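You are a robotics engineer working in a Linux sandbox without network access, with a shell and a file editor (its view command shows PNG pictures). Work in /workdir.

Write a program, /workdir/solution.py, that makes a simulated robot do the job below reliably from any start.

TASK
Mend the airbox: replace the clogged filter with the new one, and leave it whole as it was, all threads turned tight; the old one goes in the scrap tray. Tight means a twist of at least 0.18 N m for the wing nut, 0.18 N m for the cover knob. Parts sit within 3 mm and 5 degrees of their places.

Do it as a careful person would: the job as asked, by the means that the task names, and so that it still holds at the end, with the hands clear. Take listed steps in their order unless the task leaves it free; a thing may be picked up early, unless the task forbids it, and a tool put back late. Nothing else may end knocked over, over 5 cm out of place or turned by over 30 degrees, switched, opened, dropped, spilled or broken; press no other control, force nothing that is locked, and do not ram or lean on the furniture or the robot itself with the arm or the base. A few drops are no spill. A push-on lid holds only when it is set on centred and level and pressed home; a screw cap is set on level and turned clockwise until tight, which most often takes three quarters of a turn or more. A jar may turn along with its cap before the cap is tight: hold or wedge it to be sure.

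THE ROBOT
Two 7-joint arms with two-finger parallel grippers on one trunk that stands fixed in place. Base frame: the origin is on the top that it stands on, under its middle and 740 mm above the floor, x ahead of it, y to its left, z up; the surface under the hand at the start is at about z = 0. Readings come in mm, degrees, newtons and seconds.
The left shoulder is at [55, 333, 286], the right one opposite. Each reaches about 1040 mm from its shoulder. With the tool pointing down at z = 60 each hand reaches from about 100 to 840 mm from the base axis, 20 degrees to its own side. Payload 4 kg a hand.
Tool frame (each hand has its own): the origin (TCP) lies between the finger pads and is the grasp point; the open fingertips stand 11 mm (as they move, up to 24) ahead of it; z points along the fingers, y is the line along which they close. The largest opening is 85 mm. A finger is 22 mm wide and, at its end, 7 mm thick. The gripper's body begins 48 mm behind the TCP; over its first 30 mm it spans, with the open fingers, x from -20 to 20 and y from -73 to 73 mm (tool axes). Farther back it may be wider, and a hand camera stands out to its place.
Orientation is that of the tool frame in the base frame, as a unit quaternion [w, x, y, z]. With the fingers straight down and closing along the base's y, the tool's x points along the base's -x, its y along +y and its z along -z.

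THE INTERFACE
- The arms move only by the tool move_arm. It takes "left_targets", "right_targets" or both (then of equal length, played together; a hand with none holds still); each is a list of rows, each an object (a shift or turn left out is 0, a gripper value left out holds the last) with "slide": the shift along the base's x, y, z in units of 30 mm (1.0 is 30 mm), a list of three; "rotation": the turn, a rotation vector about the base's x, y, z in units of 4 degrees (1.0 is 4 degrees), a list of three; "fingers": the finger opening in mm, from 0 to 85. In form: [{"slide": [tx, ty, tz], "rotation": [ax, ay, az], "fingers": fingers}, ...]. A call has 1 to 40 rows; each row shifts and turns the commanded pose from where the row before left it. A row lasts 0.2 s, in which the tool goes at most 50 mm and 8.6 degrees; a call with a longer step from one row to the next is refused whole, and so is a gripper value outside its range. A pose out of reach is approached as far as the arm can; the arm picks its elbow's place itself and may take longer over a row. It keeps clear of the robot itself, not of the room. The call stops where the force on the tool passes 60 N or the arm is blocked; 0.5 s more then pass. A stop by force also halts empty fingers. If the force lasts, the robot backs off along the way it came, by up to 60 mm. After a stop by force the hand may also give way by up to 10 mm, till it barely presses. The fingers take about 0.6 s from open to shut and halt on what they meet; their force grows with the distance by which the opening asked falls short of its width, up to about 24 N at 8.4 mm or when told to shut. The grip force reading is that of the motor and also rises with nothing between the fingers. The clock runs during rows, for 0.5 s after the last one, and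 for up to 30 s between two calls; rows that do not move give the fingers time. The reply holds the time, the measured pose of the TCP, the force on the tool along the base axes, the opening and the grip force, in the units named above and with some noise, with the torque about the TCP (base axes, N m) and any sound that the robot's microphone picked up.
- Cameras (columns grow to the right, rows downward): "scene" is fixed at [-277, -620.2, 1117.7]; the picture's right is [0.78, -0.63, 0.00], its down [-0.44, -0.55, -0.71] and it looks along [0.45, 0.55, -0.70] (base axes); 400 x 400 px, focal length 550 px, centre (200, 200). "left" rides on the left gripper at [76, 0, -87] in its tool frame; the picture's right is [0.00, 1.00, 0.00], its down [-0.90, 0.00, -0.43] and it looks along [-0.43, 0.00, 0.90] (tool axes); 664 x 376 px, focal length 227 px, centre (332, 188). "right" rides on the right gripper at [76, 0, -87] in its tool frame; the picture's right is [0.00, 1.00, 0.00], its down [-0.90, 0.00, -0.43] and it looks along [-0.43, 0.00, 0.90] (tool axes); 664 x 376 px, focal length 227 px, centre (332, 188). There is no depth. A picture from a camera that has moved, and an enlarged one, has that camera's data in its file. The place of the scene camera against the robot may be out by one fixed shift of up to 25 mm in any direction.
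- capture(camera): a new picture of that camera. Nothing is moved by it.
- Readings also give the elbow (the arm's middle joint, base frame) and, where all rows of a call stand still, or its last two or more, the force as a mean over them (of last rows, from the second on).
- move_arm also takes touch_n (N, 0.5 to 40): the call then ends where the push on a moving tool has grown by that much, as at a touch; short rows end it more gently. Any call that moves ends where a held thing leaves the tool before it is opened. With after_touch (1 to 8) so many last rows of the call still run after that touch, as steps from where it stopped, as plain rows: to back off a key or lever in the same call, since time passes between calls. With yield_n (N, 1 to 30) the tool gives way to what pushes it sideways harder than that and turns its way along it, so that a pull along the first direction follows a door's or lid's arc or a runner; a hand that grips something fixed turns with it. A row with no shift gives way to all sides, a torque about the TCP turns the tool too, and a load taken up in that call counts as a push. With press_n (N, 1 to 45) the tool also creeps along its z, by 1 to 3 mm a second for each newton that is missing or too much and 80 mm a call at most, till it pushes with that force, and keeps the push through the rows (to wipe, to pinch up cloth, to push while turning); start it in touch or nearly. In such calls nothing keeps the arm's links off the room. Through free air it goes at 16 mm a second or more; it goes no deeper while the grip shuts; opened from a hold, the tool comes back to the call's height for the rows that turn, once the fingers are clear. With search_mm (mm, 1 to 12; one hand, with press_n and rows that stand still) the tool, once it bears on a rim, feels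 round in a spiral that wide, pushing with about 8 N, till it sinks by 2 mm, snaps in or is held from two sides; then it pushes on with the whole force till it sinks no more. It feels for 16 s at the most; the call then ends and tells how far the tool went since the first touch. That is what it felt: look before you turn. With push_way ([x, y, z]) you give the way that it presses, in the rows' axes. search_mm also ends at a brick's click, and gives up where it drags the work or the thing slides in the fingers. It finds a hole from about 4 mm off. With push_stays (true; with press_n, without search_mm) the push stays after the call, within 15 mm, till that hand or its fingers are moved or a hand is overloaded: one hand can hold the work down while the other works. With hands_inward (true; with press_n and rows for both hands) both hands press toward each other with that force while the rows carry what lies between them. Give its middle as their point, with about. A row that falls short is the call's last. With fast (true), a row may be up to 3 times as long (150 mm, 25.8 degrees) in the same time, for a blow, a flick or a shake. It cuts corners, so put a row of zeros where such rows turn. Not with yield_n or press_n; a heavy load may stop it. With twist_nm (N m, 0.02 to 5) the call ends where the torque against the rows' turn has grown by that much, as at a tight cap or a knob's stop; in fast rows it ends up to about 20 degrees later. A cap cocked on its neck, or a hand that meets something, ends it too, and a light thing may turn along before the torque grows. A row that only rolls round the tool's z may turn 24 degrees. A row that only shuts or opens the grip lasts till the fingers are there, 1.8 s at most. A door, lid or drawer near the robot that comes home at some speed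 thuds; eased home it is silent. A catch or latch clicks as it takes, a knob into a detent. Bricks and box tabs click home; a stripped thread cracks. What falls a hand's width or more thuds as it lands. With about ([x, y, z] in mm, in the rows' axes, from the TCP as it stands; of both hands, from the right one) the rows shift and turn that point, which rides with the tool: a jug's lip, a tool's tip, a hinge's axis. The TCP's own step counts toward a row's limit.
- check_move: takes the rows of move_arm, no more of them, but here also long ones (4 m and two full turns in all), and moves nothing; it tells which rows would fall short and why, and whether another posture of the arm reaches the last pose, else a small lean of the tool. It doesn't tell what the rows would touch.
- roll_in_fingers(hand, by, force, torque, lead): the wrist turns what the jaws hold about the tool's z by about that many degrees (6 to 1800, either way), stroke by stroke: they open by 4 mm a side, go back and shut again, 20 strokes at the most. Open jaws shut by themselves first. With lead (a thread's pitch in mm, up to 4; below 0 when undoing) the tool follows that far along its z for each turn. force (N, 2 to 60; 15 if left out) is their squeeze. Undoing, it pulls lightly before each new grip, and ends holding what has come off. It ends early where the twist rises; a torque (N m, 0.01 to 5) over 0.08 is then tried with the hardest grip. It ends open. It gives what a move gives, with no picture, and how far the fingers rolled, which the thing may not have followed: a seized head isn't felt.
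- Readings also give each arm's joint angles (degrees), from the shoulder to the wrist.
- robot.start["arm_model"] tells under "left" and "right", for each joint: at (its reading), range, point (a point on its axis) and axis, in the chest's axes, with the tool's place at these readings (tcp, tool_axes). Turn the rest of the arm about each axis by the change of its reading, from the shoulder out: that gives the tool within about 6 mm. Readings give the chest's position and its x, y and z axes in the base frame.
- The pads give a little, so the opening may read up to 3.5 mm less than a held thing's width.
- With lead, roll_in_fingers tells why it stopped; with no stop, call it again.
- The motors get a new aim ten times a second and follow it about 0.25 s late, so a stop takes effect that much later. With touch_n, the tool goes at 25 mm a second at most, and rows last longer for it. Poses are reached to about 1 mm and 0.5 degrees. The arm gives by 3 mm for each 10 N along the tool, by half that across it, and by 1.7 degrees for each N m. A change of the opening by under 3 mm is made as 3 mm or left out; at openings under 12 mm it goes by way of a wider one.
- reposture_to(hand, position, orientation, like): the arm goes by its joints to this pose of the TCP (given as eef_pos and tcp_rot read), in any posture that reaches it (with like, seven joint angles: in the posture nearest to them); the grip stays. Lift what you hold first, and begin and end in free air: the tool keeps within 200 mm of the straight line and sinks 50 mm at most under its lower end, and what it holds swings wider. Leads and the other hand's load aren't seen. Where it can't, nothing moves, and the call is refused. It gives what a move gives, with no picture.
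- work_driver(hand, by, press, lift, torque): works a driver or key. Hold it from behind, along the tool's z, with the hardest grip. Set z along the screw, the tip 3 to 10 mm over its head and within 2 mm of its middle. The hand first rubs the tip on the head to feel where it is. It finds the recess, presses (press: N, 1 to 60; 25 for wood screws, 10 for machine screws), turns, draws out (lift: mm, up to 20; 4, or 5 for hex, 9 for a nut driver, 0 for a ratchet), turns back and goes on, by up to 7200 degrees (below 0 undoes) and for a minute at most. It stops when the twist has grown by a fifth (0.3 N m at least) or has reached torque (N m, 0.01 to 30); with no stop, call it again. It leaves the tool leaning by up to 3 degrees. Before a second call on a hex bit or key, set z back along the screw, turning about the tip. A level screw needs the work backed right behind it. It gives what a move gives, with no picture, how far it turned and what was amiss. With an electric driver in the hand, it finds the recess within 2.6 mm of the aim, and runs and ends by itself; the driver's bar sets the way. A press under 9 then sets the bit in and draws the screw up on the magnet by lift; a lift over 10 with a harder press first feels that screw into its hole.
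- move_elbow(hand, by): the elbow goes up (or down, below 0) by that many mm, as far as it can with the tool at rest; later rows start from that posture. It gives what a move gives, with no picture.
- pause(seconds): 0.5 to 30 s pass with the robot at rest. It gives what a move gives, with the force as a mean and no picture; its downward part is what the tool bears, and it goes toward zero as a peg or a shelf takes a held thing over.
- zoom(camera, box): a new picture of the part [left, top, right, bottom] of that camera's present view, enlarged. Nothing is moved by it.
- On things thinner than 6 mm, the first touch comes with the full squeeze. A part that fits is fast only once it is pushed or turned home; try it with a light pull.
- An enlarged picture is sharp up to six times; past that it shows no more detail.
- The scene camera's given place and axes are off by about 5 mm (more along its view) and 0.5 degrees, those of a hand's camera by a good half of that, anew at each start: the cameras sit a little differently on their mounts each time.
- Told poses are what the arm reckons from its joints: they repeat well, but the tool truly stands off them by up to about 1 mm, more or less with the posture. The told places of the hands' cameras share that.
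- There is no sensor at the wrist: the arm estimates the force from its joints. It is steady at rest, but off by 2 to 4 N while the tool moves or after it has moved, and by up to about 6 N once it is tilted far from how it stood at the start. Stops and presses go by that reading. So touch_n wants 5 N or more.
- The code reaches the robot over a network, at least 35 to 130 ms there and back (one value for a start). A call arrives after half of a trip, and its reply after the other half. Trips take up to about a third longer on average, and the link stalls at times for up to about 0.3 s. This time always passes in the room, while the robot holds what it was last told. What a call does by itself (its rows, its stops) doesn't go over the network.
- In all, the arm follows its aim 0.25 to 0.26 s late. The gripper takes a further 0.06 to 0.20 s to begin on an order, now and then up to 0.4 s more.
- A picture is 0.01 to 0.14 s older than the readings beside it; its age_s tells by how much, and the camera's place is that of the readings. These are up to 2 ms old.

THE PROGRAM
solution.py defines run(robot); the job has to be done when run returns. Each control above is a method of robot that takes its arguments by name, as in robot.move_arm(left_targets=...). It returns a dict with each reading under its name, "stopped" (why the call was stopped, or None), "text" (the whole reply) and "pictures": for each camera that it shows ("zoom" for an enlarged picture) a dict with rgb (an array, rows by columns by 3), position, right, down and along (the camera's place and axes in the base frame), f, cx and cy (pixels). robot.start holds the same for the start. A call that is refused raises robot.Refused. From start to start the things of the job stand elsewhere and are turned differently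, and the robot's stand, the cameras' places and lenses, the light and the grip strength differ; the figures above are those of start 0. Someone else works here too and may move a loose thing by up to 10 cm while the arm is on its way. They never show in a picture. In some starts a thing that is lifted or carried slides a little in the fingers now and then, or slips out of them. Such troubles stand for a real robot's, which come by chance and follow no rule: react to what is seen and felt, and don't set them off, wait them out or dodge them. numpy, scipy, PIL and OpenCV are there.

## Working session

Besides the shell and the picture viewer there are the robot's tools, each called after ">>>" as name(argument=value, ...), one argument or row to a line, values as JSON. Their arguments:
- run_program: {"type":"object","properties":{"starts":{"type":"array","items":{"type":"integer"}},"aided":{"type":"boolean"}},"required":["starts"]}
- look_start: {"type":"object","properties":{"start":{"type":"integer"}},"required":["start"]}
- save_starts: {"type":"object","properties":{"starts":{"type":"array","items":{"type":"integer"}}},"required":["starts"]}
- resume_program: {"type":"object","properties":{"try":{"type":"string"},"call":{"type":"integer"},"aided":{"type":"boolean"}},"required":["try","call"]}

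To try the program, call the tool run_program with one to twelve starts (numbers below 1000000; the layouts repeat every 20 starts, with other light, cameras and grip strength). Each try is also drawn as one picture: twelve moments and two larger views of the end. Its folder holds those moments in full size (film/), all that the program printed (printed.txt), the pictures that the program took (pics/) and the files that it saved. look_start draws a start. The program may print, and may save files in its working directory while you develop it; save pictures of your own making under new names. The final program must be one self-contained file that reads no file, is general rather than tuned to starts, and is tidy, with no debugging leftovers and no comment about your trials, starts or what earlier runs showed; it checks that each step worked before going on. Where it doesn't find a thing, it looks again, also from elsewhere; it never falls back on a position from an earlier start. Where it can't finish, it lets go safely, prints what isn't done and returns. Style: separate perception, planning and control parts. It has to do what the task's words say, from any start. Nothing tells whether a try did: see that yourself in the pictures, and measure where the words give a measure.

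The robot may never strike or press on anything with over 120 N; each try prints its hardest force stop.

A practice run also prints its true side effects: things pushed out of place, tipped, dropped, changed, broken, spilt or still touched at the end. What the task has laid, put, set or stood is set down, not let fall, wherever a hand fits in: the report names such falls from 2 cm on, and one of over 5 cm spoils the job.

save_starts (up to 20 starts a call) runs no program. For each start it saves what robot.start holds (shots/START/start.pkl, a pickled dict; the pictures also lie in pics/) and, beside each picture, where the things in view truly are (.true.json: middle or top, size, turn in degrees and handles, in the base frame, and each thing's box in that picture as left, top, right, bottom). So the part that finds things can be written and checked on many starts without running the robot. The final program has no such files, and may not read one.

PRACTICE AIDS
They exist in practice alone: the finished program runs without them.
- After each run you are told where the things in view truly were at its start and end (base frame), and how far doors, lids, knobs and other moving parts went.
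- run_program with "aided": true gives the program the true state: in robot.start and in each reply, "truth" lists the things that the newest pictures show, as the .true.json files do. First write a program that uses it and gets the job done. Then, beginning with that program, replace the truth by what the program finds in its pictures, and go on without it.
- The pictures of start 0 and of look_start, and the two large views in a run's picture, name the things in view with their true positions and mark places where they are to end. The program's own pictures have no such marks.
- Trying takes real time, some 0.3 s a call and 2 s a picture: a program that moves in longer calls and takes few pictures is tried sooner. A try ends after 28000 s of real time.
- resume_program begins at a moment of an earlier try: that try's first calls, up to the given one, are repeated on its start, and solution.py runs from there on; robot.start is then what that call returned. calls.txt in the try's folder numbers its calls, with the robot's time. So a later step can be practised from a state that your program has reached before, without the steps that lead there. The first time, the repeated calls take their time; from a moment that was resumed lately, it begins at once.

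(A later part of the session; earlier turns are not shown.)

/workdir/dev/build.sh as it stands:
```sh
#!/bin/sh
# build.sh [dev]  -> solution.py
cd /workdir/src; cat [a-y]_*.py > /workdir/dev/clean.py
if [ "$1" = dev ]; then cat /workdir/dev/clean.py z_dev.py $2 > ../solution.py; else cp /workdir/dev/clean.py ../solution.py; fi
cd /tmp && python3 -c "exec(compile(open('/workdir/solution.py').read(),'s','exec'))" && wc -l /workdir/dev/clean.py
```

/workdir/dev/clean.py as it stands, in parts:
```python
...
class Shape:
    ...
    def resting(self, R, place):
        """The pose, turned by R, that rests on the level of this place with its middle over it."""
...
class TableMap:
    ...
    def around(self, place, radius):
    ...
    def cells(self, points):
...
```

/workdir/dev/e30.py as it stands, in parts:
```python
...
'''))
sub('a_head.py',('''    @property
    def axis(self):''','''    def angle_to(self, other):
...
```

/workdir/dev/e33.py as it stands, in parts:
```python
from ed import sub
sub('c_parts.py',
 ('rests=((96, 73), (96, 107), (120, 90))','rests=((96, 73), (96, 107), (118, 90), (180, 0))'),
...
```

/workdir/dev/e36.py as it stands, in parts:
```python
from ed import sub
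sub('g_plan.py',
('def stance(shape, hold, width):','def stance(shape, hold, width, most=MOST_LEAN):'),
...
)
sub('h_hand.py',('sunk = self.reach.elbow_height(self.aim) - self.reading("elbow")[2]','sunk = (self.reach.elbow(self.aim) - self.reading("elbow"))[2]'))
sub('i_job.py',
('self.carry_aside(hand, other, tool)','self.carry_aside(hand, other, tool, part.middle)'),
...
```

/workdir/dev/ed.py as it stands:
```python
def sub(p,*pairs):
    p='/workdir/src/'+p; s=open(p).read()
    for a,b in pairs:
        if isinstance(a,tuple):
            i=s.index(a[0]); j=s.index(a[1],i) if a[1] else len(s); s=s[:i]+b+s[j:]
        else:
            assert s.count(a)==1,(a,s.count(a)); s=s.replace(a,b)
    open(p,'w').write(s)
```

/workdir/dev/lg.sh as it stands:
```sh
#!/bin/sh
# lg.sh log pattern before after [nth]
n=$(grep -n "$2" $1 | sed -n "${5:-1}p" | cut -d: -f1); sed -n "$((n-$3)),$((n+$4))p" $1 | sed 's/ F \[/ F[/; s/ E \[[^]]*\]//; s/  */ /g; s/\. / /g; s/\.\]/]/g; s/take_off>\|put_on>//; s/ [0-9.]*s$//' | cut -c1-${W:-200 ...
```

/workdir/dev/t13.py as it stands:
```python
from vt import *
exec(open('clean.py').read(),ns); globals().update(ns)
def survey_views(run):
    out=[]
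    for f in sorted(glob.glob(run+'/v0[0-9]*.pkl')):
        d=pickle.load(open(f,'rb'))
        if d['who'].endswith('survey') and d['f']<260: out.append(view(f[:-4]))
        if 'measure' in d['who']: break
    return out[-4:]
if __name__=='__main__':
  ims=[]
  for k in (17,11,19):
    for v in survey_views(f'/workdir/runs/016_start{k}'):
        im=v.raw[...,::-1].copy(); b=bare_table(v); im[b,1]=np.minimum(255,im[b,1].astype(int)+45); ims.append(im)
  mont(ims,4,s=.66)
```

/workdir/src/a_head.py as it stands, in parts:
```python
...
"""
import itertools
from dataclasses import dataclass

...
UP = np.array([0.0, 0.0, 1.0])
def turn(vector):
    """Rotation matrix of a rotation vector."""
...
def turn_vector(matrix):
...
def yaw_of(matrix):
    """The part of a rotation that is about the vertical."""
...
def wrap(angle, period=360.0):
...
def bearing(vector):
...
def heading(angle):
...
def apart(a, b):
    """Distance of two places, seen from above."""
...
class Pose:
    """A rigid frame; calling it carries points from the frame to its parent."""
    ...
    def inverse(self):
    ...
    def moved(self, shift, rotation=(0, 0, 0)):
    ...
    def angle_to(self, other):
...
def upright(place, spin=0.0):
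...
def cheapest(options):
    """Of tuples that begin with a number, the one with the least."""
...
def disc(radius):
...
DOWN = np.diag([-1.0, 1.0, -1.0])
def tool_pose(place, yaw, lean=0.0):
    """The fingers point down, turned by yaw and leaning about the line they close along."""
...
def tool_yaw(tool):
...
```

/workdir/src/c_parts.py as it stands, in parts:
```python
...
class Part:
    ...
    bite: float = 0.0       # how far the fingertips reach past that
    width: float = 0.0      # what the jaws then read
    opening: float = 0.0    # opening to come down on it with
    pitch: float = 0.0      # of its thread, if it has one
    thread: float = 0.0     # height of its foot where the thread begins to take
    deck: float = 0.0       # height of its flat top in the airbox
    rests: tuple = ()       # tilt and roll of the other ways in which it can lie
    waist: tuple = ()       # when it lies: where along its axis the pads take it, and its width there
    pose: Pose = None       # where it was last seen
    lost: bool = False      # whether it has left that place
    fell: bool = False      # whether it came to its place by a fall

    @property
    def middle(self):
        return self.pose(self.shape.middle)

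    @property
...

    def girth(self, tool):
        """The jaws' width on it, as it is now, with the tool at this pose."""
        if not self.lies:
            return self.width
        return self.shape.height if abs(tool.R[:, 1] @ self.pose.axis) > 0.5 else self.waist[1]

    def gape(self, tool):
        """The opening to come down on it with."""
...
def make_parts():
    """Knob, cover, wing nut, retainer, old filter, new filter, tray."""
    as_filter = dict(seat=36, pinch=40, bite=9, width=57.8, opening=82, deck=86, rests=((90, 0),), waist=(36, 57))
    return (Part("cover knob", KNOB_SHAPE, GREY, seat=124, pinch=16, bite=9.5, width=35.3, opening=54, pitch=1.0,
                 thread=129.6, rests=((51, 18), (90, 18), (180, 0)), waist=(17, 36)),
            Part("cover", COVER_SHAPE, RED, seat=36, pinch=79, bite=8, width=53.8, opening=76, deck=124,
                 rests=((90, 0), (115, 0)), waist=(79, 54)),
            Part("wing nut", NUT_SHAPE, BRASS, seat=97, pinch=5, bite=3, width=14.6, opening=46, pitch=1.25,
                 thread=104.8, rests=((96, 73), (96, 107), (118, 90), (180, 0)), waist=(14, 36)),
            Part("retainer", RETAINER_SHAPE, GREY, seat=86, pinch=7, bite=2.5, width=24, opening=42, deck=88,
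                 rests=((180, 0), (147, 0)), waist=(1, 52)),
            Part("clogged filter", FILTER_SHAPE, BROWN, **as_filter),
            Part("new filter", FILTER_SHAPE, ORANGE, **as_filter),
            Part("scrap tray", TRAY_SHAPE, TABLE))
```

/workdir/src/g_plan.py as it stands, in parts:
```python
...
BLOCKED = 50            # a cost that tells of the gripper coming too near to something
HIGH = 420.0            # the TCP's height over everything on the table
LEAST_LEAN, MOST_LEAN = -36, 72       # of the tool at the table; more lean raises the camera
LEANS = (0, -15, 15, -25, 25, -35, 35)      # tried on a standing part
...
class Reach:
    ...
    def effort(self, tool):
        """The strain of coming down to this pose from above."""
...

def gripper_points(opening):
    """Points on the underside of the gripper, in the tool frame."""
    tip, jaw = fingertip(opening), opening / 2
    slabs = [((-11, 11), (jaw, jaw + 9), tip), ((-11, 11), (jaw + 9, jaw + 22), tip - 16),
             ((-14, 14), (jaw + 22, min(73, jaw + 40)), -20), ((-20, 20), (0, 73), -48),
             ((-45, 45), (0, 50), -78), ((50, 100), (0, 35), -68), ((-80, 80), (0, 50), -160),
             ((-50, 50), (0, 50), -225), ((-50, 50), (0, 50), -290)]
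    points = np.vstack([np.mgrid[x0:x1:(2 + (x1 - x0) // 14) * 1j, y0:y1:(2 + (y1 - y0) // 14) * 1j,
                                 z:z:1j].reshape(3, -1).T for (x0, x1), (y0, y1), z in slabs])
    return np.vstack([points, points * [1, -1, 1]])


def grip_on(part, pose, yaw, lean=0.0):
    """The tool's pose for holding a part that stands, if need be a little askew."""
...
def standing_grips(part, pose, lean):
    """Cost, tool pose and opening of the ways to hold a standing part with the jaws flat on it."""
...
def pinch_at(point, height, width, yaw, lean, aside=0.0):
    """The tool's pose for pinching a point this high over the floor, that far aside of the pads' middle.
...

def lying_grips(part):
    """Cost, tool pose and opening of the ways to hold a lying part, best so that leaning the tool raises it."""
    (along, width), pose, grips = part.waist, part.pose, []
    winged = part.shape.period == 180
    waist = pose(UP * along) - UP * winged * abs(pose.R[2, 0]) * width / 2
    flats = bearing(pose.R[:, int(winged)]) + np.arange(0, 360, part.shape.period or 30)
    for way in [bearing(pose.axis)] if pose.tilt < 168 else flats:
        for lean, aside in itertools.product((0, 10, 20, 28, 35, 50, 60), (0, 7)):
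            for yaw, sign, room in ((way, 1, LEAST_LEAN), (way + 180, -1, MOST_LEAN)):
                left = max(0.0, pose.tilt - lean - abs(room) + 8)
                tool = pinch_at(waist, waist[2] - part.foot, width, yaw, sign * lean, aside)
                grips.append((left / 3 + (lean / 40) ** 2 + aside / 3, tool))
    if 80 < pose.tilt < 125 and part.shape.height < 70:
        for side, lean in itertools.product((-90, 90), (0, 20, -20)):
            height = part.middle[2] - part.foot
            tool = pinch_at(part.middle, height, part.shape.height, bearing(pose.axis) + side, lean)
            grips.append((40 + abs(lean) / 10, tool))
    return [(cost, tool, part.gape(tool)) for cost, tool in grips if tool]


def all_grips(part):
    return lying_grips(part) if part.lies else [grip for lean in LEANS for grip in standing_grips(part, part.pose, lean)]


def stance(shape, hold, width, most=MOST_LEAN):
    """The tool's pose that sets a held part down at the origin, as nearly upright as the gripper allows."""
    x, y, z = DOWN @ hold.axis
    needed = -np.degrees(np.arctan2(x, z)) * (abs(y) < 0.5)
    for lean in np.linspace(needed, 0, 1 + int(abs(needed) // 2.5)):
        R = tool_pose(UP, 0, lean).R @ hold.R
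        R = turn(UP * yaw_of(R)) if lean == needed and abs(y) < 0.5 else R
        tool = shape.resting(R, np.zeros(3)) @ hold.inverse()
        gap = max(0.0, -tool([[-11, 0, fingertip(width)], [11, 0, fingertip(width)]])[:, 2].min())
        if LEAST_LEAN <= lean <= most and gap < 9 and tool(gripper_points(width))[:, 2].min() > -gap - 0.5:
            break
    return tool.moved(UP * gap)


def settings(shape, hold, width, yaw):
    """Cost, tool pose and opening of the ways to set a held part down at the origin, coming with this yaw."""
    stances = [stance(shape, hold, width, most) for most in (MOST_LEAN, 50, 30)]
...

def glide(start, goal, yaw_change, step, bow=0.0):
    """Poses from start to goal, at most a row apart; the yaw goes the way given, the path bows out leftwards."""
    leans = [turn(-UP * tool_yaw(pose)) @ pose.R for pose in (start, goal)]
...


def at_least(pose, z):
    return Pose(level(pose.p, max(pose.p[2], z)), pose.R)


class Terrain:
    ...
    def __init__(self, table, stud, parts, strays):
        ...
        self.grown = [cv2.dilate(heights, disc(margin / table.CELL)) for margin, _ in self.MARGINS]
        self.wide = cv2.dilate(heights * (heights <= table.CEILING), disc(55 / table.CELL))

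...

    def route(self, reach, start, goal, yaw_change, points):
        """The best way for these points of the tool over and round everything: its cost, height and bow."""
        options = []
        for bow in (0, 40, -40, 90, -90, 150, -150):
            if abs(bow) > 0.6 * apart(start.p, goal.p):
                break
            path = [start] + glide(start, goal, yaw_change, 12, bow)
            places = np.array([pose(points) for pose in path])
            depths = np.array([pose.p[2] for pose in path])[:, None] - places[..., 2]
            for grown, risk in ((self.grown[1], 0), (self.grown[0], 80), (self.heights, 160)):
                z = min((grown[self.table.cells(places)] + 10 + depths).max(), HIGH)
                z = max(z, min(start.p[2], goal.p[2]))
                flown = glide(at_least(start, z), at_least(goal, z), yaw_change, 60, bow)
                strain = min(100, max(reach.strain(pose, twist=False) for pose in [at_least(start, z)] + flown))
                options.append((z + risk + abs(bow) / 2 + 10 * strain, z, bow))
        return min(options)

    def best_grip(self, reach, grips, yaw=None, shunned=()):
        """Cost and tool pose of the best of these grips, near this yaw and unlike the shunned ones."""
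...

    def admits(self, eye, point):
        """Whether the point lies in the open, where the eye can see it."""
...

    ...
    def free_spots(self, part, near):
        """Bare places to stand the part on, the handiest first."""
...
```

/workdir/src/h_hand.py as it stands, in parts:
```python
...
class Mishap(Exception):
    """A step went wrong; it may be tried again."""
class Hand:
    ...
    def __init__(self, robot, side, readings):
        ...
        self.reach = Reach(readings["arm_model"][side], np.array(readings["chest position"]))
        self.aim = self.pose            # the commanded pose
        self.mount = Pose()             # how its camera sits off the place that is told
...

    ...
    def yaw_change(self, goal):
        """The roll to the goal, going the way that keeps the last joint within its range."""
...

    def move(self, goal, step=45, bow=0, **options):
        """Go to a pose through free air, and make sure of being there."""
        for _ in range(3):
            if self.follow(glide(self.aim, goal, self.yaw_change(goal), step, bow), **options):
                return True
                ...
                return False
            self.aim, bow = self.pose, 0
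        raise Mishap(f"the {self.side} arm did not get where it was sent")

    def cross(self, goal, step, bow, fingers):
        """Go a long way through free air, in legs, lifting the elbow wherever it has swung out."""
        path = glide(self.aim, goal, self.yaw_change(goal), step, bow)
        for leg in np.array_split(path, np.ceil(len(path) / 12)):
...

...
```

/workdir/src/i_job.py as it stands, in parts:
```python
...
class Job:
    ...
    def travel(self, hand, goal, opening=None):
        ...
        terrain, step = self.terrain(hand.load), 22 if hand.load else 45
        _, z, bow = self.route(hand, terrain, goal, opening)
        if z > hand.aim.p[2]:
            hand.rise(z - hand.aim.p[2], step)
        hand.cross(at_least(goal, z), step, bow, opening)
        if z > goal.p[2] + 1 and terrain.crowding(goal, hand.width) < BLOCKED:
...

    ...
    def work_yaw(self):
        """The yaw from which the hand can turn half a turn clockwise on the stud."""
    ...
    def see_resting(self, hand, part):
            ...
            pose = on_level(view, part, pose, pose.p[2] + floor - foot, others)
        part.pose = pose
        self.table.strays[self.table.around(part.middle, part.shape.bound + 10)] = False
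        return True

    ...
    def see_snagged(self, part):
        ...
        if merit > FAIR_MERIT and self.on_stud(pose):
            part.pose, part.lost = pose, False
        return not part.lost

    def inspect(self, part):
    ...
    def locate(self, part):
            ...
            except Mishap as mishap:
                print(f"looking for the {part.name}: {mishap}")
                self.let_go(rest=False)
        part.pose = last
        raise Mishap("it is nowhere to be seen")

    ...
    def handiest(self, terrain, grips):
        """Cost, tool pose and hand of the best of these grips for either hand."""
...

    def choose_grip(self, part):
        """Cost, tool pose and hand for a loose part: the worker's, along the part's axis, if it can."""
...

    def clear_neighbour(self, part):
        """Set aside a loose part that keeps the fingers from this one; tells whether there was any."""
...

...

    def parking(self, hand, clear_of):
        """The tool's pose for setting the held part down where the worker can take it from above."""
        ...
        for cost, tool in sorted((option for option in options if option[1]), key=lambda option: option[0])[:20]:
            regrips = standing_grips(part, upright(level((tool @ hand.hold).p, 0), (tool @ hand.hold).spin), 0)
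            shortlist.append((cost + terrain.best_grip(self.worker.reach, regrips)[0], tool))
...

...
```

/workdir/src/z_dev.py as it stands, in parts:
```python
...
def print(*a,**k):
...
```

```bash
cd /workdir; W=200 dev/lg.sh runs/026_start108/log.txt "did not get" 16 14 | grep -v "on_level"; W=200 dev/lg.sh runs/026_start114/log.txt "did not get" 7 0
```

```text
 v064 NOTICE locate>inspect>look_for_strays 102 [130.1 238.58]
#334 t543 r locate>inspect>travel>cross 10 [201 211.5 73.2] yaw -45 w 42.3 F[ 1 -0.6 1.5] Mz 0.26 J [ 61 50 -27 79 25 56 42] 
#335 t544 r locate>inspect>travel>move 1 [201.2 211.5 71.5] yaw -45 w 42.7 F[ 1.2 -0.4 1.1] Mz 0.15 J [ 61 51 -26 79 25 56 41] 
 v065 fit_resting locate>inspect>see_resting retainer met 0.01 [202.79 194.7 12.03] tilt 147.0 spin -162 col 1.00
#337 t547 r locate>sightings>travel>cross 5 [201.8 211.3 261 ] yaw -34 w 85.0 F[-0.7 0.6 -0.6] Mz 0.23 J [ 51 40 -39 67 15 76 61] 
 v067 fit_resting locate>sightings>scan retainer met 0.76 [131.51 238.67 6.45] tilt 0.0 spin -60 col 1.00
#340 t550 r locate>inspect>travel>cross 9 [178.7 219.6 215.2] yaw -96 w 41.6 F[ 1 -0.9 -0.3] Mz 0.14 J [ 67 39 -20 70 13 72 -2] 
#341 t552 r locate>inspect>travel>cross 9 [156.7 228.1 170.5] yaw -156 w 42.0 F[ 1.1 -0.9 0.1] Mz 0.18 J [ 74 45 -7 66 -1 74 -54] 
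#342 t554 r locate>inspect>travel>cross 8 [137.2 234.7 130.4] yaw 149 w 41.6 F[ 3.4 -0.6 0.7] Mz 0.25 J [ 75 42 1 81 -18 55 -94] 
 v068 NOTICE locate>inspect>look_for_strays 100 [130.4 239.25]
#344 t557 r locate>inspect>travel>rise 7 [135.9 235.6 413.6] yaw 150 w 41.6 F[ 1 -0.6 0.3] Mz 0.3 J [ 76 35 3 39 -16 102 -108] 
#345 t559 r locate>inspect>travel>cross 9 [134.5 234.6 412.6] yaw -175 w 41.6 F[1.7 0.2 2.5] Mz 0.23 J [ 74 46 -15 19 0 118 -80] 
#346 t561 r locate>inspect>travel>cross 8 [134.8 233.7 413.3] yaw -161 w 41.6 F[ 1.8 0 -0.1] Mz 0.05 J [ 77 45 -4 19 -6 118 -64] 
#347 t562 r locate>inspect>travel>cross>move 1 [134.7 233.9 413.8] yaw -161 w 42.0 F[ 2.3 -0.1 -0.3] Mz 0.12 J [ 77 45 -4 19 -6 118 -64] 
#348 t563 r locate>inspect>travel>cross>move 11 [134.4 232.7 413.4] yaw -151 w 42.0 F[ 1.5 -0.2 1.7] Mz 0.07 J [ 78 45 -5 20 -4 118 -54] 
#349 t564 r locate>inspect>travel>cross>move 9 [133.4 235 413 ] yaw -121 w 41.6 F[ 1 -0.8 0.9] Mz 0.1 J [ 82 45 2 19 -4 118 -23] 
PRINT looking for the retainer: the right arm did not get where it was sent
#350 t566 r locate>let_go>withdraw>fingers 3 [133.3 235.2 412.2] yaw -121 w 50.0 F[ 0.8 -1.4 0.5] Mz 0.06 J [ 82 45 2 20 -4 117 -23] 
#351 t567 r locate>let_go>withdraw>rise 1 [133.3 235.2 412.1] yaw -121 w 50.0 F[ 0.8 -1.3 0.6] Mz 0.07 J [ 82 45 2 20 -4 117 -23] 
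#352 t568 l locate>let_go>withdraw>fingers 3 [280.1 559.8 419.6] yaw 180 w 85.0 F[ 1.7 -1.4 -0.3] Mz 0.05 J [-35 0 11 86 -0 94 47] 
#353 t568 l locate>let_go>withdraw>rise 1 [280.1 559.8 419.6] yaw 180 w 85.0 F[ 1.7 -1.4 -0.4] Mz 0.05 J [-35 0 11 86 -0 94 47] 
#354 t570 r locate>sightings>travel>rise 1 [133.4 233.3 417.6] yaw -121 w 50.0 F[ 0.9 0.2 -0.6] Mz 0.15 J [ 80 44 -4 20 1 118 -24] 
#355 t572 r locate>sightings>travel>cross 7 [167.1 222.8 418.5] yaw -167 w 85.0 F[1.3 0.4 0.5] Mz 0.24 J [ 82 37 4 33 1 108 -66] 
#356 t574 r locate>sightings>travel>cross 7 [201 210.9 421.4] yaw 146 w 85.0 F[ 0.1 -0.8 0.6] Mz 0.13 J [ 81 43 4 22 7 117 -109] 
#357 t575 r locate>sightings>travel>move 4 [200.7 210.6 259.2] yaw 146 w 85.0 F[-0.3 0.1 1.5] Mz 0.2 J [ 81 39 1 59 8 86 -115] 
 v070 fit_resting locate>sightings>scan retainer met 0.69 [130.68 239.73 5.49] tilt 0.0 spin -60 col 1.00
#360 t577 r locate>inspect>travel>cross 4 [134.2 236.7 127.7] yaw 150 w 42.3 F[ 1.4 -1.6 0.9] Mz 0.24 J [ 69 43 -11 80 -8 53 -102] 
 v071 NOTICE locate>inspect>look_for_strays 105 [130.67 238.48]
#362 t580 r locate>inspect>travel>rise 7 [134.8 236.7 412.4] yaw 150 w 42.3 F[ 2 -1.5 0.9] Mz 0.34 J [ 71 35 -9 40 -9 100 -110] 
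#363 t582 r locate>inspect>travel>cross 9 [133 236.4 410.3] yaw -171 w 42.3 F[1.1 0.2 1.3] Mz 0.1 J [ 75 46 -12 18 -1 118 -76] 
#364 t583 r locate>inspect>travel>cross 8 [133 235.8 410.9] yaw -154 w 42.3 F[ 0.8 -0.2 0 ] Mz 0.13 J [ 78 45 -4 19 -5 118 -57] 
#350 t580 r locate>inspect>travel>cross 2 [342.1 252.4 71.3] yaw -27 w 42.3 F[-0.5 1.8 1.9] Mz -0.12 J [ 52 62 -33 54 31 70 73] 
 v069 fit_resting locate>inspect>see_resting retainer met 0.54 [341.61 253.81 5.18] tilt 179.7 spin 12 col 1.00
 v069 on_level locate>inspect>see_resting retainer met [0.52] [341.48 253.92 11.07] tilt 179.7 spin 12 col 1.00
#352 t584 r take_loose>carry_aside>grasp>travel>cross 7 [333.1 254.8 66.7] yaw -14 w 73.2 F[1.8 0.9 1.2] Mz -0.26 J [ 73 62 -17 61 52 71 61] 
#353 t584 r take_loose>carry_aside>grasp>travel>cross>move 1 [333 254.7 66.3] yaw -14 w 73.2 F[1.7 0.7 1.2] Mz -0.26 J [ 73 62 -17 61 52 71 61] 
#354 t585 r take_loose>carry_aside>grasp>travel>cross>move 1 [333 254.8 66.4] yaw -14 w 73.2 F[1.7 0.8 1.3] Mz -0.26 J [ 73 62 -17 61 52 71 61] 
#355 t586 r take_loose>carry_aside>grasp>travel>cross>move 1 [333 254.7 66.4] yaw -14 w 73.2 F[1.8 0.7 1.2] Mz -0.26 J [ 73 62 -17 61 52 71 61] 
PRINT put on the retainer: the right arm did not get where it was sent
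```

```bash
cd /workdir/dev; cat > e37.py <<'E'
from ed import sub
sub('a_head.py',('import itertools\n','import functools\nimport itertools\n'))
sub('c_parts.py',
('''    pose: Pose = None       # where''','''    recovers: float = 22.0  # the greatest tilt from which it still comes to stand
    pose: Pose = None       # where'''),
('rests=((180, 0), (147, 0)), waist=(1, 52)','rests=((180, 0), (147, 0)), waist=(1, 52), recovers=76'),
('''    def girth(self, tool):''','''    def setback(self, tilt):
        """The cost of letting go of it at this tilt."""
        return 4 * tilt / self.recovers if tilt <= self.recovers else 16 + tilt / 20

    def girth(self, tool):'''),
)
sub('g_plan.py',
('LEAST_LEAN, MOST_LEAN = -36, 72 ','LEAST_LEAN, MOST_LEAN = -48, 72 '),
('def gripper_points(opening):','@functools.lru_cache(maxsize=64)\ndef gripper_points(opening):'),
(('def lying_grips(part):','def glide('),'''def lying_grips(part):
    """Groups of like ways to hold a lying part (cost, tool pose, opening); leaning the tool over then raises it."""
    (along, width), pose, groups = part.waist, part.pose, []
    winged = part.shape.period == 180
    waist = pose(UP * along) - UP * winged * abs(pose.R[2, 0]) * width / 2
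    flats = bearing(pose.R[:, int(winged)]) + np.arange(0, 360, part.shape.period or 30)
    ways = [bearing(pose.axis)] if pose.tilt < 168 else flats
    for lean, sign, aside in itertools.product((0, 12, 24, 35, 43, 52, 60), (1, -1), (0, 7)):
        tools = [pinch_at(waist, waist[2] - part.foot, width, way + 180 * (sign < 0), sign * lean, aside) for way in ways]
        if all(tools):
            hold = tools[0].inverse() @ pose
            cost = part.setback((stance(part.shape, hold, width) @ hold).tilt) + (lean / 40) ** 2 + aside / 3
            groups.append([(cost, tool, part.gape(tool)) for tool in tools])
    if 80 < pose.tilt < 125 and part.shape.height < 70:
        tools = [pinch_at(part.middle, part.middle[2] - part.foot, part.shape.height, ways[0] + side, lean)
                 for side in (-90, 90) for lean in (0, 20, -20)]
        groups.append([(35 + (180 - tool.tilt) / 10, tool, part.gape(tool)) for tool in tools if tool])
    return groups


def all_grips(part):
    return sum(lying_grips(part) if part.lies else [standing_grips(part, part.pose, lean) for lean in LEANS], [])


def stance(shape, hold, width, most=MOST_LEAN):
    """The tool's pose that sets a held part down at the origin, as nearly upright as the gripper allows."""
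    x, y, z = DOWN @ hold.axis
    needed = -np.degrees(np.arctan2(x, z)) * (abs(y) < 0.5)
    first, points = np.clip(needed, LEAST_LEAN, most), gripper_points(width)
    for lean in np.linspace(first, 0, 1 + int(abs(first) // 2.5)):
        R = tool_pose(UP, 0, lean).R @ hold.R
        R = turn(UP * yaw_of(R)) if lean == needed and abs(y) < 0.5 else R
        tool = shape.resting(R, np.zeros(3)) @ hold.inverse()
        heights = tool(points)[:, 2]
        gap = max(0.0, -heights.min())
        if gap < 9 and heights[points[:, 2] < -40].min() + gap > 4:
            break
    return tool.moved(UP * gap)


def settings(part, hold, width, yaw):
    """Cost, tool pose and opening of the ways to set a held part down at the origin, coming with this yaw."""
    stances = [stance(part.shape, hold, width, most) for most in (MOST_LEAN, 55, 35)]
    stances = [tool for k, tool in enumerate(stances) if k == 0 or tool.angle_to(stances[k - 1]) > 1]
    ways = []
    for tool, turned in itertools.product(stances, range(-180, 180, 30)):
        tilt = (tool @ hold).tilt
        wanted = 180 * (tilt > part.recovers)       # if it will still lie, offer its other end
        ways.append((part.setback(tilt) + abs(wrap(turned - wanted)) / 60,
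                     upright(np.zeros(3), yaw + turned) @ tool, min(85, width + 25)))
    return ways


'''),
(('def glide(','def at_least('),'''def glide(start, goal, yaw_change, step):
    """Poses on the line from start to goal, at most a row apart; the yaw goes the way given."""
    leans = [turn(-UP * tool_yaw(pose)) @ pose.R for pose in (start, goal)]
    tipping, way = turn_vector(leans[1] @ leans[0].T), goal.p - start.p
    count = int(np.ceil(max(np.linalg.norm(way) / step, (abs(yaw_change) + np.linalg.norm(tipping)) / 8, 1)))
    return [Pose(start.p + share * way,
                 turn(UP * (tool_yaw(start) + share * yaw_change)) @ turn(share * tipping) @ leans[0])
            for share in np.arange(1, count + 1) / count]


def detour(start, goal, yaw_change, step, aside):
    """Like glide, but the tool first steps aside and comes out of a steep lean, and goes back last."""
    far = abs(yaw_change) > 25 or apart(start.p, goal.p) > 80
    first, last = ((tool_pose(pose.p, tool_yaw(pose)) if far and pose.tilt < 150 else pose).moved(aside)
                   for pose in (start, goal))
    legs = [glide(start, first, 0, step), glide(first, last, yaw_change, step), glide(last, goal, 0, step)]
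    return legs[0][:-1] + (legs[0][-1:] if len(legs[0]) > 1 else []) + legs[1] + (legs[2] if len(legs[2]) > 1 else [])


'''),
('self.wide = cv2.dilate(heights * (heights <= table.CEILING), disc(55 / table.CELL))','self.wide = cv2.dilate(heights, disc(55 / table.CELL))'),
(('    def route(self, reach','    def best_grip('),'''    def route(self, reach, start, goal, yaw_change, points):
        """The best way for these points of the tool over and round everything: its cost, height and step aside."""
        options, lowest = [], min(start.p[2], goal.p[2])
        for aside in [np.zeros(3)] + [length * heading(a) for length in (50, 110) for a in range(0, 360, 45)]:
            if options and cheapest(options)[0] < lowest + np.linalg.norm(aside):
                break
            path = [start] + detour(start, goal, yaw_change, 12, aside)
            places = np.array([pose(points) for pose in path])
            depths = np.array([pose.p[2] for pose in path])[:, None] - places[..., 2]
            for grown, risk in ((self.grown[1], 0), (self.grown[0], 80), (self.heights, 160)):
                z = max(lowest, min((grown[self.table.cells(places)] + 10 + depths).max(), HIGH))
                flown = [at_least(start, z)] + detour(at_least(start, z), at_least(goal, z), yaw_change, 45, aside)[::2]
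                strain = min(100, max(reach.strain(pose, twist=False) for pose in flown))
                options.append((z + risk + np.linalg.norm(aside) + 10 * strain, z, aside))
        return cheapest(options)

'''),
('''    def admits(self, eye, point):''','''    def parkings(self, reach, ways, spots):
        """Cost and tool pose of the best of these ways at each of the handier spots, best first."""
        options, least = [], cheapest(ways)[0]
        for rank, spot in enumerate(spots):
            grips = [(cost + rank / 20, tool.moved(spot), opening) for cost, tool, opening in ways]
            options.append(self.best_grip(reach, grips))
            if rank > 30 and cheapest(options)[0] < least + rank / 20 + 2:
                break
        return sorted((option for option in options if option[1]), key=lambda option: option[0])

    def admits(self, eye, point):'''),
)
sub('g_plan.py',
('''    legs = [glide(start, first, 0, step), glide(first, last, yaw_change, step), glide(last, goal, 0, step)]
    return legs[0][:-1] + (legs[0][-1:] if len(legs[0]) > 1 else []) + legs[1] + (legs[2] if len(legs[2]) > 1 else [])
''','''    out, back = (glide(a, b, 0, step) if apart(a.p, b.p) + a.angle_to(b) > 0.01 else []
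                 for a, b in ((start, first), (last, goal)))
    return out + glide(first, last, yaw_change, step) + back
'''))
sub('h_hand.py',
('def move(self, goal, step=45, bow=0, **options):','def move(self, goal, step=45, **options):'),
('self.yaw_change(goal), step, bow), **options):','self.yaw_change(goal), step), **options):'),
('self.aim, bow = self.pose, 0','self.aim = self.pose'),
('def cross(self, goal, step, bow, fingers):','def cross(self, goal, step, aside, fingers):'),
('path = glide(self.aim, goal, self.yaw_change(goal), step, bow)','path = detour(self.aim, goal, self.yaw_change(goal), step, aside)'),
)
sub('i_job.py',
('_, z, bow = self.route(','_, z, aside = self.route('),
('hand.cross(at_least(goal, z), step, bow, opening)','hand.cross(at_least(goal, z), step, aside, opening)'),
('''            part.pose = pose
            self.table.strays[self.table.around(part.middle, part.shape.bound + 45)] = False
''','''            part.pose, part.lost = pose, False
            self.table.strays[self.table.around(part.middle, part.shape.bound + 45)] = False
'''),
('''                print(f"looking for the {part.name}: {mishap}")
''','''                print(f"looking for the {part.name}: {mishap}")
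                part.lost = True
'''),
(('    def choose_grip(self, part):','    def clear_neighbour('),'''    def righting_grip(self, terrain, part):
        """Cost, tool pose and hand for a lying part, with an eye to where it could then be stood up."""
        groups, weighed = lying_grips(part), []
        options = [(*terrain.best_grip(hand.reach, grips, shunned=self.shunned), hand)
                   for hand in self.hands.values() for grips in groups]
        options.sort(key=lambda option: option[0])
        for cost, tool, hand in options[:10]:
            if cost >= BLOCKED or weighed and cheapest(weighed)[0] < cost + 8:
                break
            ways = settings(part, tool.inverse() @ part.pose, part.girth(tool), tool_yaw(tool))
            parkings = terrain.parkings(hand.reach, ways, self.parking_spots(terrain, part, tool.p)[::2])
            weighed += [(cost + setting, (cost, tool, hand)) for setting, _ in parkings[:1]]
        return cheapest(weighed)[1] if weighed else options[0]

    def choose_grip(self, part):
        """Cost, tool pose and hand for a loose part: the worker's, along the part's axis, if it can."""
        hand, terrain = self.worker, self.terrain(part)
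        if part.lies:
            cost, tool, hand = self.righting_grip(terrain, part)
        else:
            grips = standing_grips(part, part.pose, 0)
            cost, tool = terrain.best_grip(hand.reach, grips, self.work_yaw(), self.shunned)
            if cost >= BLOCKED:
                cost, tool, hand = self.handiest(terrain, all_grips(part))
        if tool is None:
            raise Mishap("it is out of reach")
        self.chosen = tool
        return cost, tool, hand

'''),
(('    def parking(self, hand, clear_of):','            regrips = '),'''    def parking_spots(self, terrain, part, near):
        """Free spots from which the worker can take the part again from above."""
        reach, yaw = self.worker.reach, self.work_yaw()
        return [spot for spot in terrain.free_spots(part, near)[:500] if reach.effort(grip_on(part, upright(spot), yaw)) < 1.5]

    def parking(self, hand, clear_of):
        """The tool's pose for setting the held part down."""
        part, terrain, shortlist = hand.load, self.terrain(hand.load), []
        spots = [spot for spot in self.parking_spots(terrain, part, hand.aim.p)
                 if clear_of is None or apart(spot, clear_of) > 170]
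        ways = settings(part, hand.hold, hand.span, tool_yaw(hand.aim))
        for cost, tool in terrain.parkings(hand.reach, ways, spots)[:20]:
'''),
)
E
python3 e37.py && cd .. && dev/build.sh dev zz_drops.txt; cat dev/t23.py | head -30
```

```text
1920 /workdir/dev/clean.py
from t13 import *
P={p.name:p for p in make_parts()}
for n,p in list(P.items())[:5]:
  for tilt,roll in p.rests:
    p.pose=p.shape.resting(turn([0,tilt,0])@turn(UP*roll),np.array([300,0,0.]))
    g=sorted(lying_grips(p),key=lambda g:g[0]); out=[]
    for c,t,o in g[:4]+g[-1:]:
        hold=t.inverse()@p.pose; s=stance(p.shape,hold,p.girth(t)); r=s@hold
        out.append('c%.0f y%.0f l%.0f o%.0f->l%.0f t%.0f gap%.0f'%(c,tool_yaw(t),180-t.tilt,o,180-s.tilt,r.tilt,p.shape.lowest(r)))
    print(n,tilt,roll,len(g),' | '.join(out))
```

```bash
cd /workdir/dev; sed -i 's/sorted(lying_grips(p),key/sorted([x[0] for x in lying_grips(p) if x],key/; s/g\[:4\]+g\[-1:\]/g[:5]/; s/ y%.0f l%.0f o%.0f->/ y%.0f l%.0f o%.0f>/' t23.py; time python3 t23.py
```

```text
cover knob 51 18 24 c0 y-180 l0 o53>l51 t0 gap-0 | c0 y0 l12 o53>l39 t0 gap-0 | c0 y-180 l12 o53>l39 t0 gap-0 | c0 y0 l24 o53>l27 t0 gap-0 | c0 y-180 l24 o53>l27 t0 gap-0
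cover knob 90 18 25 c0 y-180 l24 o53>l66 t0 gap-0 | c1 y-180 l35 o53>l55 t0 gap-0 | c1 y-180 l43 o53>l47 t0 gap-0 | c2 y0 l43 o53>l44 t3 gap0 | c2 y-180 l12 o53>l69 t9 gap0
cover knob 180 0 18 c21 y0 l24 o53>l69 t87 gap-0 | c21 y0 l12 o53>l69 t99 gap0 | c22 y-180 l0 o53>l69 t111 gap0 | c22 y-180 l24 o53>l48 t108 gap-0 | c22 y-180 l12 o53>l45 t123 gap0
cover 90 0 27 c0 y-180 l24 o76>l66 t0 gap-0 | c1 y-180 l35 o76>l55 t0 gap-0 | c1 y0 l43 o76>l47 t0 gap-0 | c1 y-180 l43 o76>l47 t0 gap-0 | c1 y-180 l12 o76>l72 t6 gap0
cover 115 0 25 c1 y-180 l43 o76>l72 t0 gap-0 | c2 y-180 l35 o76>l72 t8 gap0 | c3 y-180 l43 o76>l72 t0 gap-0 | c4 y0 l60 o76>l48 t7 gap-0 | c4 y-180 l24 o76>l72 t19 gap-0
wing nut 96 73 7 c6 y-180 l12 o53>l67 t17 gap2 | c17 y-180 l0 o53>l67 t29 gap0 | c19 y0 l0 o53>l43 t53 gap0 | c20 y-180 l0 o53>l67 t29 gap0 | c20 y0 l12 o53>l43 t41 gap0
wing nut 96 107 7 c6 y-180 l12 o53>l67 t17 gap2 | c17 y-180 l0 o53>l67 t29 gap0 | c19 y0 l0 o53>l43 t53 gap0 | c20 y-180 l0 o53>l67 t29 gap0 | c20 y0 l12 o53>l43 t41 gap0
wing nut 118 90 16 c5 y-180 l43 o53>l67 t8 gap2 | c6 y-180 l35 o53>l67 t16 gap2 | c18 y-180 l12 o53>l69 t37 gap0 | c19 y-180 l0 o53>l67 t51 gap0 | c19 y0 l12 o53>l45 t61 gap-0
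wing nut 180 0 16 c21 y-90 l12 o53>l67 t101 gap5 | c22 y-90 l0 o53>l67 t113 gap7 | c22 y90 l12 o53>l43 t125 gap5 | c23 y90 l0 o53>l43 t137 gap6 | c23 y-90 l43 o53>l67 t70 gap5
retainer 180 0 23 c5 y0 l43 o74>l69 t68 gap-0 | c5 y0 l35 o74>l69 t76 gap-0 | c7 y0 l35 o74>l69 t76 gap-0 | c7 y0 l43 o74>l67 t70 gap-0 | c9 y-180 l60 o74>l45 t75 gap0
retainer 147 0 24 c3 y-180 l43 o74>l67 t37 gap-0 | c3 y-180 l35 o74>l67 t45 gap-0 | c3 y-180 l24 o74>l69 t54 gap-0 | c4 y-180 l12 o74>l69 t66 gap0 | c4 y0 l43 o74>l45 t59 gap-0
clogged filter 90 0 26 c0 y-180 l24 o80>l66 t0 gap-0 | c1 y-180 l35 o80>l55 t0 gap-0 | c1 y0 l43 o80>l47 t0 gap-0 | c1 y-180 l43 o80>l47 t0 gap-0 | c1 y-180 l12 o80>l72 t6 gap-0
real	0m0.408s
user	0m0.565s
sys	0m0.044s
```

```bash
cd /workdir/dev; cat > e38.py <<'E'
from ed import sub
sub('c_parts.py',
('recovers: float = 22.0 ','recovers: float = 32.0 '),
('rests=((51, 18), (90, 18), (180, 0)), waist=(17, 36)','rests=((51, 18), (90, 18), (180, 0)), waist=(17, 36), recovers=20'),
(('    def setback(self, tilt):','    def girth('),''),
)
sub('g_plan.py',
('cost = part.setback((stance(part.shape, hold, width) @ hold).tilt) + (lean / 40) ** 2 + aside / 3','cost = setback(part, hold, stance(part.shape, hold, width)) + (lean / 45) ** 2 + aside / 3'),
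('''        tilt = (tool @ hold).tilt
        wanted = 180 * (tilt > part.recovers)       # if it will still lie, offer its other end
        ways.append((part.setback(tilt) + abs''','''        wanted = 180 * ((tool @ hold).tilt > part.recovers)     # if it will still lie, offer its other end
        ways.append((setback(part, hold, tool) + abs'''),
('def settings(part, hold','''def setback(part, hold, tool):
    """The cost of letting go of a part with the tool at this pose: high if it will not come to stand."""
    tilt = (tool @ hold).tilt
    return (5 * tilt / part.recovers if tilt <= part.recovers else 16 + tilt / 15) + ((180 - tool.tilt) / 45) ** 2


def settings(part, hold'''),
)
E
python3 e38.py; cd ..; python3 - <<'E'
s=open('src/zz_drops.txt').read()
s=s.replace("[job.nut,job.knob,job.retainer,job.nut,job.new,job.knob,job.nut,job.retainer]","[job.retainer,job.nut,job.knob,job.retainer,job.nut,job.new,job.knob,job.retainer]")
s=s.replace("lean=rng.choice([0,-30,30,45,60])","lean=rng.choice([45,60,70] if part is job.retainer else [0,-30,30,45,60])")
s=s.replace("rng.uniform(110,170)","rng.uniform(90,150)")
open('src/zz_drops.txt','w').write(s)
E
dev/build.sh dev zz_drops.txt; cd dev; python3 t23.py | cut -c1-150
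```

```text
1921 /workdir/dev/clean.py
cover knob 51 18 24 c1 y0 l24 o53>l27 t0 gap-0 | c1 y-180 l24 o53>l27 t0 gap-0 | c1 y0 l35 o53>l16 t0 gap-0 | c1 y-180 l35 o53>l16 t0 gap-0 | c1 y0 l1
cover knob 90 18 25 c2 y-180 l43 o53>l47 t0 gap-0 | c2 y0 l52 o53>l38 t0 gap-0 | c2 y-180 l35 o53>l55 t0 gap-0 | c2 y0 l60 o53>l30 t0 gap-0 | c2 y-180
cover knob 180 0 18 c24 y0 l24 o53>l69 t87 gap-0 | c25 y-180 l24 o53>l48 t108 gap-0 | c25 y0 l12 o53>l69 t99 gap0 | c25 y-180 l12 o53>l45 t123 gap0 | 
cover 90 0 27 c2 y0 l43 o76>l47 t0 gap-0 | c2 y-180 l43 o76>l47 t0 gap-0 | c2 y0 l52 o76>l38 t0 gap-0 | c2 y-180 l52 o76>l38 t0 gap-0 | c2 y-180 l35 o
cover 115 0 25 c3 y-180 l43 o76>l72 t0 gap-0 | c4 y0 l60 o76>l48 t7 gap-0 | c4 y-180 l35 o76>l72 t8 gap0 | c5 y0 l52 o76>l48 t15 gap-0 | c6 y-180 l52 
wing nut 96 73 7 c7 y-180 l0 o53>l67 t29 gap0 | c7 y-180 l12 o53>l67 t17 gap2 | c9 y-180 l0 o53>l67 t29 gap0 | c20 y0 l0 o53>l43 t53 gap0 | c22 y0 l12
wing nut 96 107 7 c7 y-180 l0 o53>l67 t29 gap0 | c7 y-180 l12 o53>l67 t17 gap2 | c9 y-180 l0 o53>l67 t29 gap0 | c20 y0 l0 o53>l43 t53 gap0 | c22 y0 l1
wing nut 118 90 16 c7 y-180 l43 o53>l67 t8 gap2 | c8 y-180 l35 o53>l67 t16 gap2 | c8 y0 l52 o53>l43 t23 gap-0 | c9 y-180 l24 o53>l67 t27 gap1 | c21 y-
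wing nut 180 0 16 c25 y-90 l12 o53>l67 t101 gap5 | c25 y90 l12 o53>l43 t125 gap5 | c26 y-90 l0 o53>l67 t113 gap7 | c26 y90 l0 o53>l43 t137 gap6 | c26 
retainer 180 0 23 c8 y0 l43 o74>l69 t68 gap-0 | c8 y0 l35 o74>l69 t76 gap-0 | c10 y-180 l60 o74>l45 t75 gap0 | c10 y0 l43 o74>l67 t70 gap-0 | c10 y0 l
retainer 147 0 24 c6 y-180 l43 o74>l67 t37 gap-0 | c6 y0 l60 o74>l43 t44 gap-0 | c6 y0 l52 o74>l45 t50 gap-0 | c6 y-180 l35 o74>l67 t45 gap-0 | c6 y0 
clogged filter 90 0 26 c2 y0 l43 o80>l47 t0 gap-0 | c2 y-180 l43 o80>l47 t0 gap-0 | c2 y0 l52 o80>l38 t0 gap-0 | c2 y-180 l35 o80>l55 t0 gap-0 | c2 y0
```

>>> run_program(
  starts=[114,43,57,48,41,52],
  aided=true,
)

```text
start 114: the program ran to its end; ended at 723 s after 433 calls; force stops 0; side effects: none; picture: runs/027_start114/film.png
truly, at the start (base frame, mm): new filter middle [348.0, 331.0, 25.0], turned -61.0 degrees; airbox cover middle [200.0, 0.0, 80.0], turned -90.0 degrees; cover knob middle [200.0, 0.0, 136.0], turned -90.0 degrees; scrap tray top [320.0, -380.0, 4.0], turned -90.0 degrees; leaflet middle [553.0, 184.0, 133.0], turned -101.0 degrees; ball bearing middle [240.0, -240.0, 7.0], turned -85.0 degrees; scrap tray middle [320.0, -380.0, 15.0], turned -90.0 degrees
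truly, at the end (base frame, mm): new filter middle [348.0, 331.0, 25.0], turned -61.0 degrees; filter retainer middle [459.0, -190.0, 6.0], turned -116.0 degrees; airbox cover middle [340.0, -51.0, 44.0], turned -90.0 degrees; wing nut middle [340.0, -183.0, 7.0], turned -10.0 degrees; cover knob middle [320.0, 89.0, 12.0], turned -87.0 degrees; clogged filter middle [200.0, 0.0, 61.0], turned -90.0 degrees; scrap tray top [320.0, -380.0, 4.0], turned -90.0 degrees; ball bearing middle [240.0, -240.0, 7.0], turned -85.0 degrees; scrap tray middle [320.0, -380.0, 15.0], turned -90.0 degrees
  retainer: it slipped out of the fingers
0 retainer OK [0, 0] 48s
setup it slipped out of the fingers
  wing nut: it slipped out of the fingers
  wing nut: the fingers did not close on it squarely
  wing nut: the left arm did not get where it was sent
  wing nut: it found no way there; nothing moved
clearing the left hand: it found no way there; nothing moved
  wing nut: it found no way there; nothing moved
  wing nut: it found no way there; nothing moved
clearing the left hand: it found no way there; nothing moved
1 wing nut FAILED [0, 95, 97] 142s
clearing the left hand: it found no way there; nothing moved

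start 43: the program ran to its end; ended at 2536 s after 1331 calls; force stops 0; side effects: none; picture: runs/027_start43/film.png
truly, at the start (base frame, mm): new filter middle [320.0, 273.0, 25.0], turned 65.0 degrees; airbox cover middle [200.0, 100.0, 80.0], turned -90.0 degrees; cover knob middle [200.0, 100.0, 136.0], turned -90.0 degrees; scrap tray top [320.0, -280.0, 4.0], turned -90.0 degrees; leaflet middle [557.0, 80.0, 133.0], turned -94.0 degrees; ball bearing middle [240.0, -140.0, 7.0], turned -85.0 degrees; scrap tray middle [320.0, -280.0, 15.0], turned -90.0 degrees
truly, at the end (base frame, mm): new filter middle [320.0, 230.0, 25.0], turned -35.0 degrees; filter retainer middle [200.0, -49.0, 6.0], turned 180.0 degrees; airbox cover middle [413.0, -3.0, 44.0], turned -84.0 degrees; wing nut middle [402.0, -170.0, 10.0], turned -88.0 degrees; cover knob middle [360.0, 151.0, 12.0], turned 36.0 degrees; clogged filter middle [200.0, 100.0, 61.0], turned -90.0 degrees; scrap tray top [320.0, -280.0, 4.0], turned -90.0 degrees; scrap tray middle [320.0, -280.0, 15.0], turned -90.0 degrees
0 retainer OK [0] 71s
1 wing nut OK [179] 415s
  cover knob: it could not be got hold of from above
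2 cover knob OK [179, 179] 1054s
3 retainer OK [0] 70s
4 wing nut OK [0] 61s
5 new filter OK [0] 25s
  cover knob: it is not to be seen in the fingers
clearing the left hand: it is not to be seen in the fingers
6 cover knob OK [53, 0] 141s
7 retainer OK [0] 20s

start 57: the program ran to its end; ended at 1820 s after 1139 calls; force stops 0; side effects: none; picture: runs/027_start57/film.png
truly, at the start (base frame, mm): new filter middle [491.0, 378.0, 25.0], turned -119.0 degrees; airbox cover middle [283.0, 212.0, 80.0], turned -135.0 degrees; cover knob middle [283.0, 212.0, 136.0], turned -135.0 degrees; scrap tray top [99.0, -141.0, 4.0], turned -135.0 degrees; leaflet middle [496.0, 39.0, 133.0], turned -151.0 degrees; ball bearing middle [141.0, 14.0, 7.0], turned -130.0 degrees; scrap tray middle [99.0, -141.0, 15.0], turned -135.0 degrees
truly, at the end (base frame, mm): new filter middle [178.0, 109.0, 25.0], turned -167.0 degrees; filter retainer middle [220.0, 310.0, 6.0], turned 169.0 degrees; airbox cover middle [219.0, -51.0, 44.0], turned -135.0 degrees; wing nut middle [241.0, 69.0, 10.0], turned -53.0 degrees; cover knob middle [440.0, 190.0, 12.0], turned 170.0 degrees; clogged filter middle [283.0, 212.0, 61.0], turned -135.0 degrees; scrap tray top [99.0, -141.0, 4.0], turned -135.0 degrees; oil bottle middle [240.0, -424.0, 102.0], turned -125.0 degrees
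  retainer: it slipped out of the fingers
looking for the retainer: the right arm did not get where it was sent
looking for the retainer: the right arm did not get where it was sent
looking for the retainer: the right arm did not get where it was sent
looking for the retainer: the right arm did not get where it was sent
0 retainer OK [0, 0] 207s
1 wing nut OK [0] 48s
  cover knob: it could not be got hold of from above
2 cover knob OK [180, 0] 297s
3 retainer OK [0] 69s
  wing nut: it slipped out of the fingers
  wing nut: it found no way there; nothing moved
clearing the left hand: it found no way there; nothing moved
  wing nut: it found no way there; nothing moved
  wing nut: it found no way there; nothing moved
4 wing nut OK [96, 0] 137s
5 new filter OK [0] 70s
6 cover knob OK [179] 178s
7 retainer OK [176] 109s

start 48: the program ran to its end; ended at 2420 s after 1459 calls; force stops 0; side effects: none; picture: runs/027_start48/film.png
truly, at the start (base frame, mm): new filter middle [221.0, 322.0, 25.0], turned 12.0 degrees; airbox cover middle [200.0, -50.0, 80.0], turned -90.0 degrees; cover knob middle [200.0, -50.0, 136.0], turned -90.0 degrees; scrap tray top [320.0, -430.0, 4.0], turned -90.0 degrees; leaflet middle [507.0, 62.0, 133.0], turned -70.0 degrees; ball bearing middle [240.0, -290.0, 7.0], turned -85.0 degrees; scrap tray middle [320.0, -430.0, 15.0], turned -90.0 degrees
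truly, at the end (base frame, mm): new filter middle [200.0, 210.0, 25.0], turned 53.0 degrees; filter retainer middle [319.0, 69.0, 6.0], turned -19.0 degrees; airbox cover middle [335.0, -156.0, 44.0], turned -121.0 degrees; wing nut middle [419.0, -229.0, 10.0], turned 165.0 degrees; cover knob middle [360.0, -51.0, 12.0], turned -68.0 degrees; clogged filter middle [200.0, -50.0, 61.0], turned -90.0 degrees; scrap tray top [320.0, -430.0, 4.0], turned -90.0 degrees; scrap tray middle [320.0, -430.0, 15.0], turned -90.0 degrees; ball bearing middle [240.0, -290.0, 7.0], turned -85.0 degrees
0 retainer OK [0] 26s
  wing nut: the fingers did not close on it squarely
1 wing nut OK [179, 119] 373s
2 cover knob OK [50] 155s
3 retainer OK [0] 22s
4 wing nut OK [179] 146s
5 new filter OK [0] 22s
  cover knob: it could not be got hold of from above
  cover knob: it is not to be seen in the fingers
clearing the right hand: it is not to be seen in the fingers
6 cover knob OK [179, 179, 179] 960s
7 retainer OK [0] 29s

start 41: the program ran to its end; ended at 1131 s after 775 calls; force stops 0; side effects: none; picture: runs/027_start41/film.png
truly, at the start (base frame, mm): new filter middle [165.0, 319.0, 25.0], turned -180.0 degrees; airbox cover middle [150.0, 50.0, 80.0], turned -90.0 degrees; cover knob middle [150.0, 50.0, 136.0], turned -90.0 degrees; scrap tray top [270.0, -330.0, 4.0], turned -90.0 degrees; leaflet middle [476.0, 17.0, 133.0], turned -107.0 degrees; ball bearing middle [190.0, -190.0, 7.0], turned -85.0 degrees; scrap tray middle [270.0, -330.0, 15.0], turned -90.0 degrees
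truly, at the end (base frame, mm): new filter middle [197.0, -88.0, 25.0], turned 152.0 degrees; filter retainer middle [299.0, 250.0, 6.0], turned 28.0 degrees; airbox cover middle [281.0, -28.0, 44.0], turned -90.0 degrees; wing nut middle [260.0, 190.0, 10.0], turned -6.0 degrees; cover knob middle [279.0, 91.0, 12.0], turned 32.0 degrees; clogged filter middle [150.0, 50.0, 61.0], turned -90.0 degrees; scrap tray top [270.0, -330.0, 4.0], turned -90.0 degrees; oil bottle middle [570.0, -430.0, 102.0], turned -80.0 degrees; scrap tray middle [270.0, -330.0, 15.0], turned -90.0 degrees
0 retainer OK [0] 26s
1 wing nut OK [0] 42s
2 cover knob OK [180] 164s
3 retainer OK [0] 31s
fetch wing nut: the fingers did not close on it squarely
4 wing nut OK [0] 51s
5 new filter OK [0] 22s
6 cover knob OK [51] 54s
7 retainer OK [0] 47s

start 52: the program ran to its end; ended at 1327 s after 804 calls; force stops 0; side effects: none; picture: runs/027_start52/film.png
truly, at the start (base frame, mm): new filter middle [366.0, 311.0, 25.0], turned 56.0 degrees; airbox cover middle [250.0, 150.0, 80.0], turned -90.0 degrees; cover knob middle [250.0, 150.0, 136.0], turned -90.0 degrees; scrap tray top [370.0, -230.0, 4.0], turned -90.0 degrees; ball bearing middle [290.0, -90.0, 7.0], turned -85.0 degrees; leaflet middle [602.0, 161.0, 133.0], turned -97.0 degrees; scrap tray middle [370.0, -230.0, 15.0], turned -90.0 degrees; spray can middle [690.0, 650.0, 98.0], turned -100.0 degrees
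truly, at the end (base frame, mm): new filter middle [420.0, -90.0, 25.0], turned 77.0 degrees; filter retainer middle [382.0, 190.0, 6.0], turned -94.0 degrees; airbox cover middle [380.0, 29.0, 44.0], turned -90.0 degrees; wing nut middle [179.0, -51.0, 10.0], turned 112.0 degrees; cover knob middle [561.0, -148.0, 12.0], turned 176.0 degrees; clogged filter middle [250.0, 150.0, 61.0], turned -90.0 degrees; scrap tray top [370.0, -230.0, 4.0], turned -90.0 degrees; scrap tray middle [370.0, -230.0, 15.0], turned -90.0 degrees
0 retainer OK [0] 75s
1 wing nut OK [118] 151s
2 cover knob OK [0] 27s
3 retainer OK [0] 28s
4 wing nut OK [0] 23s
5 new filter OK [0] 89s
6 cover knob OK [180] 152s
7 retainer OK [0] 31s
```

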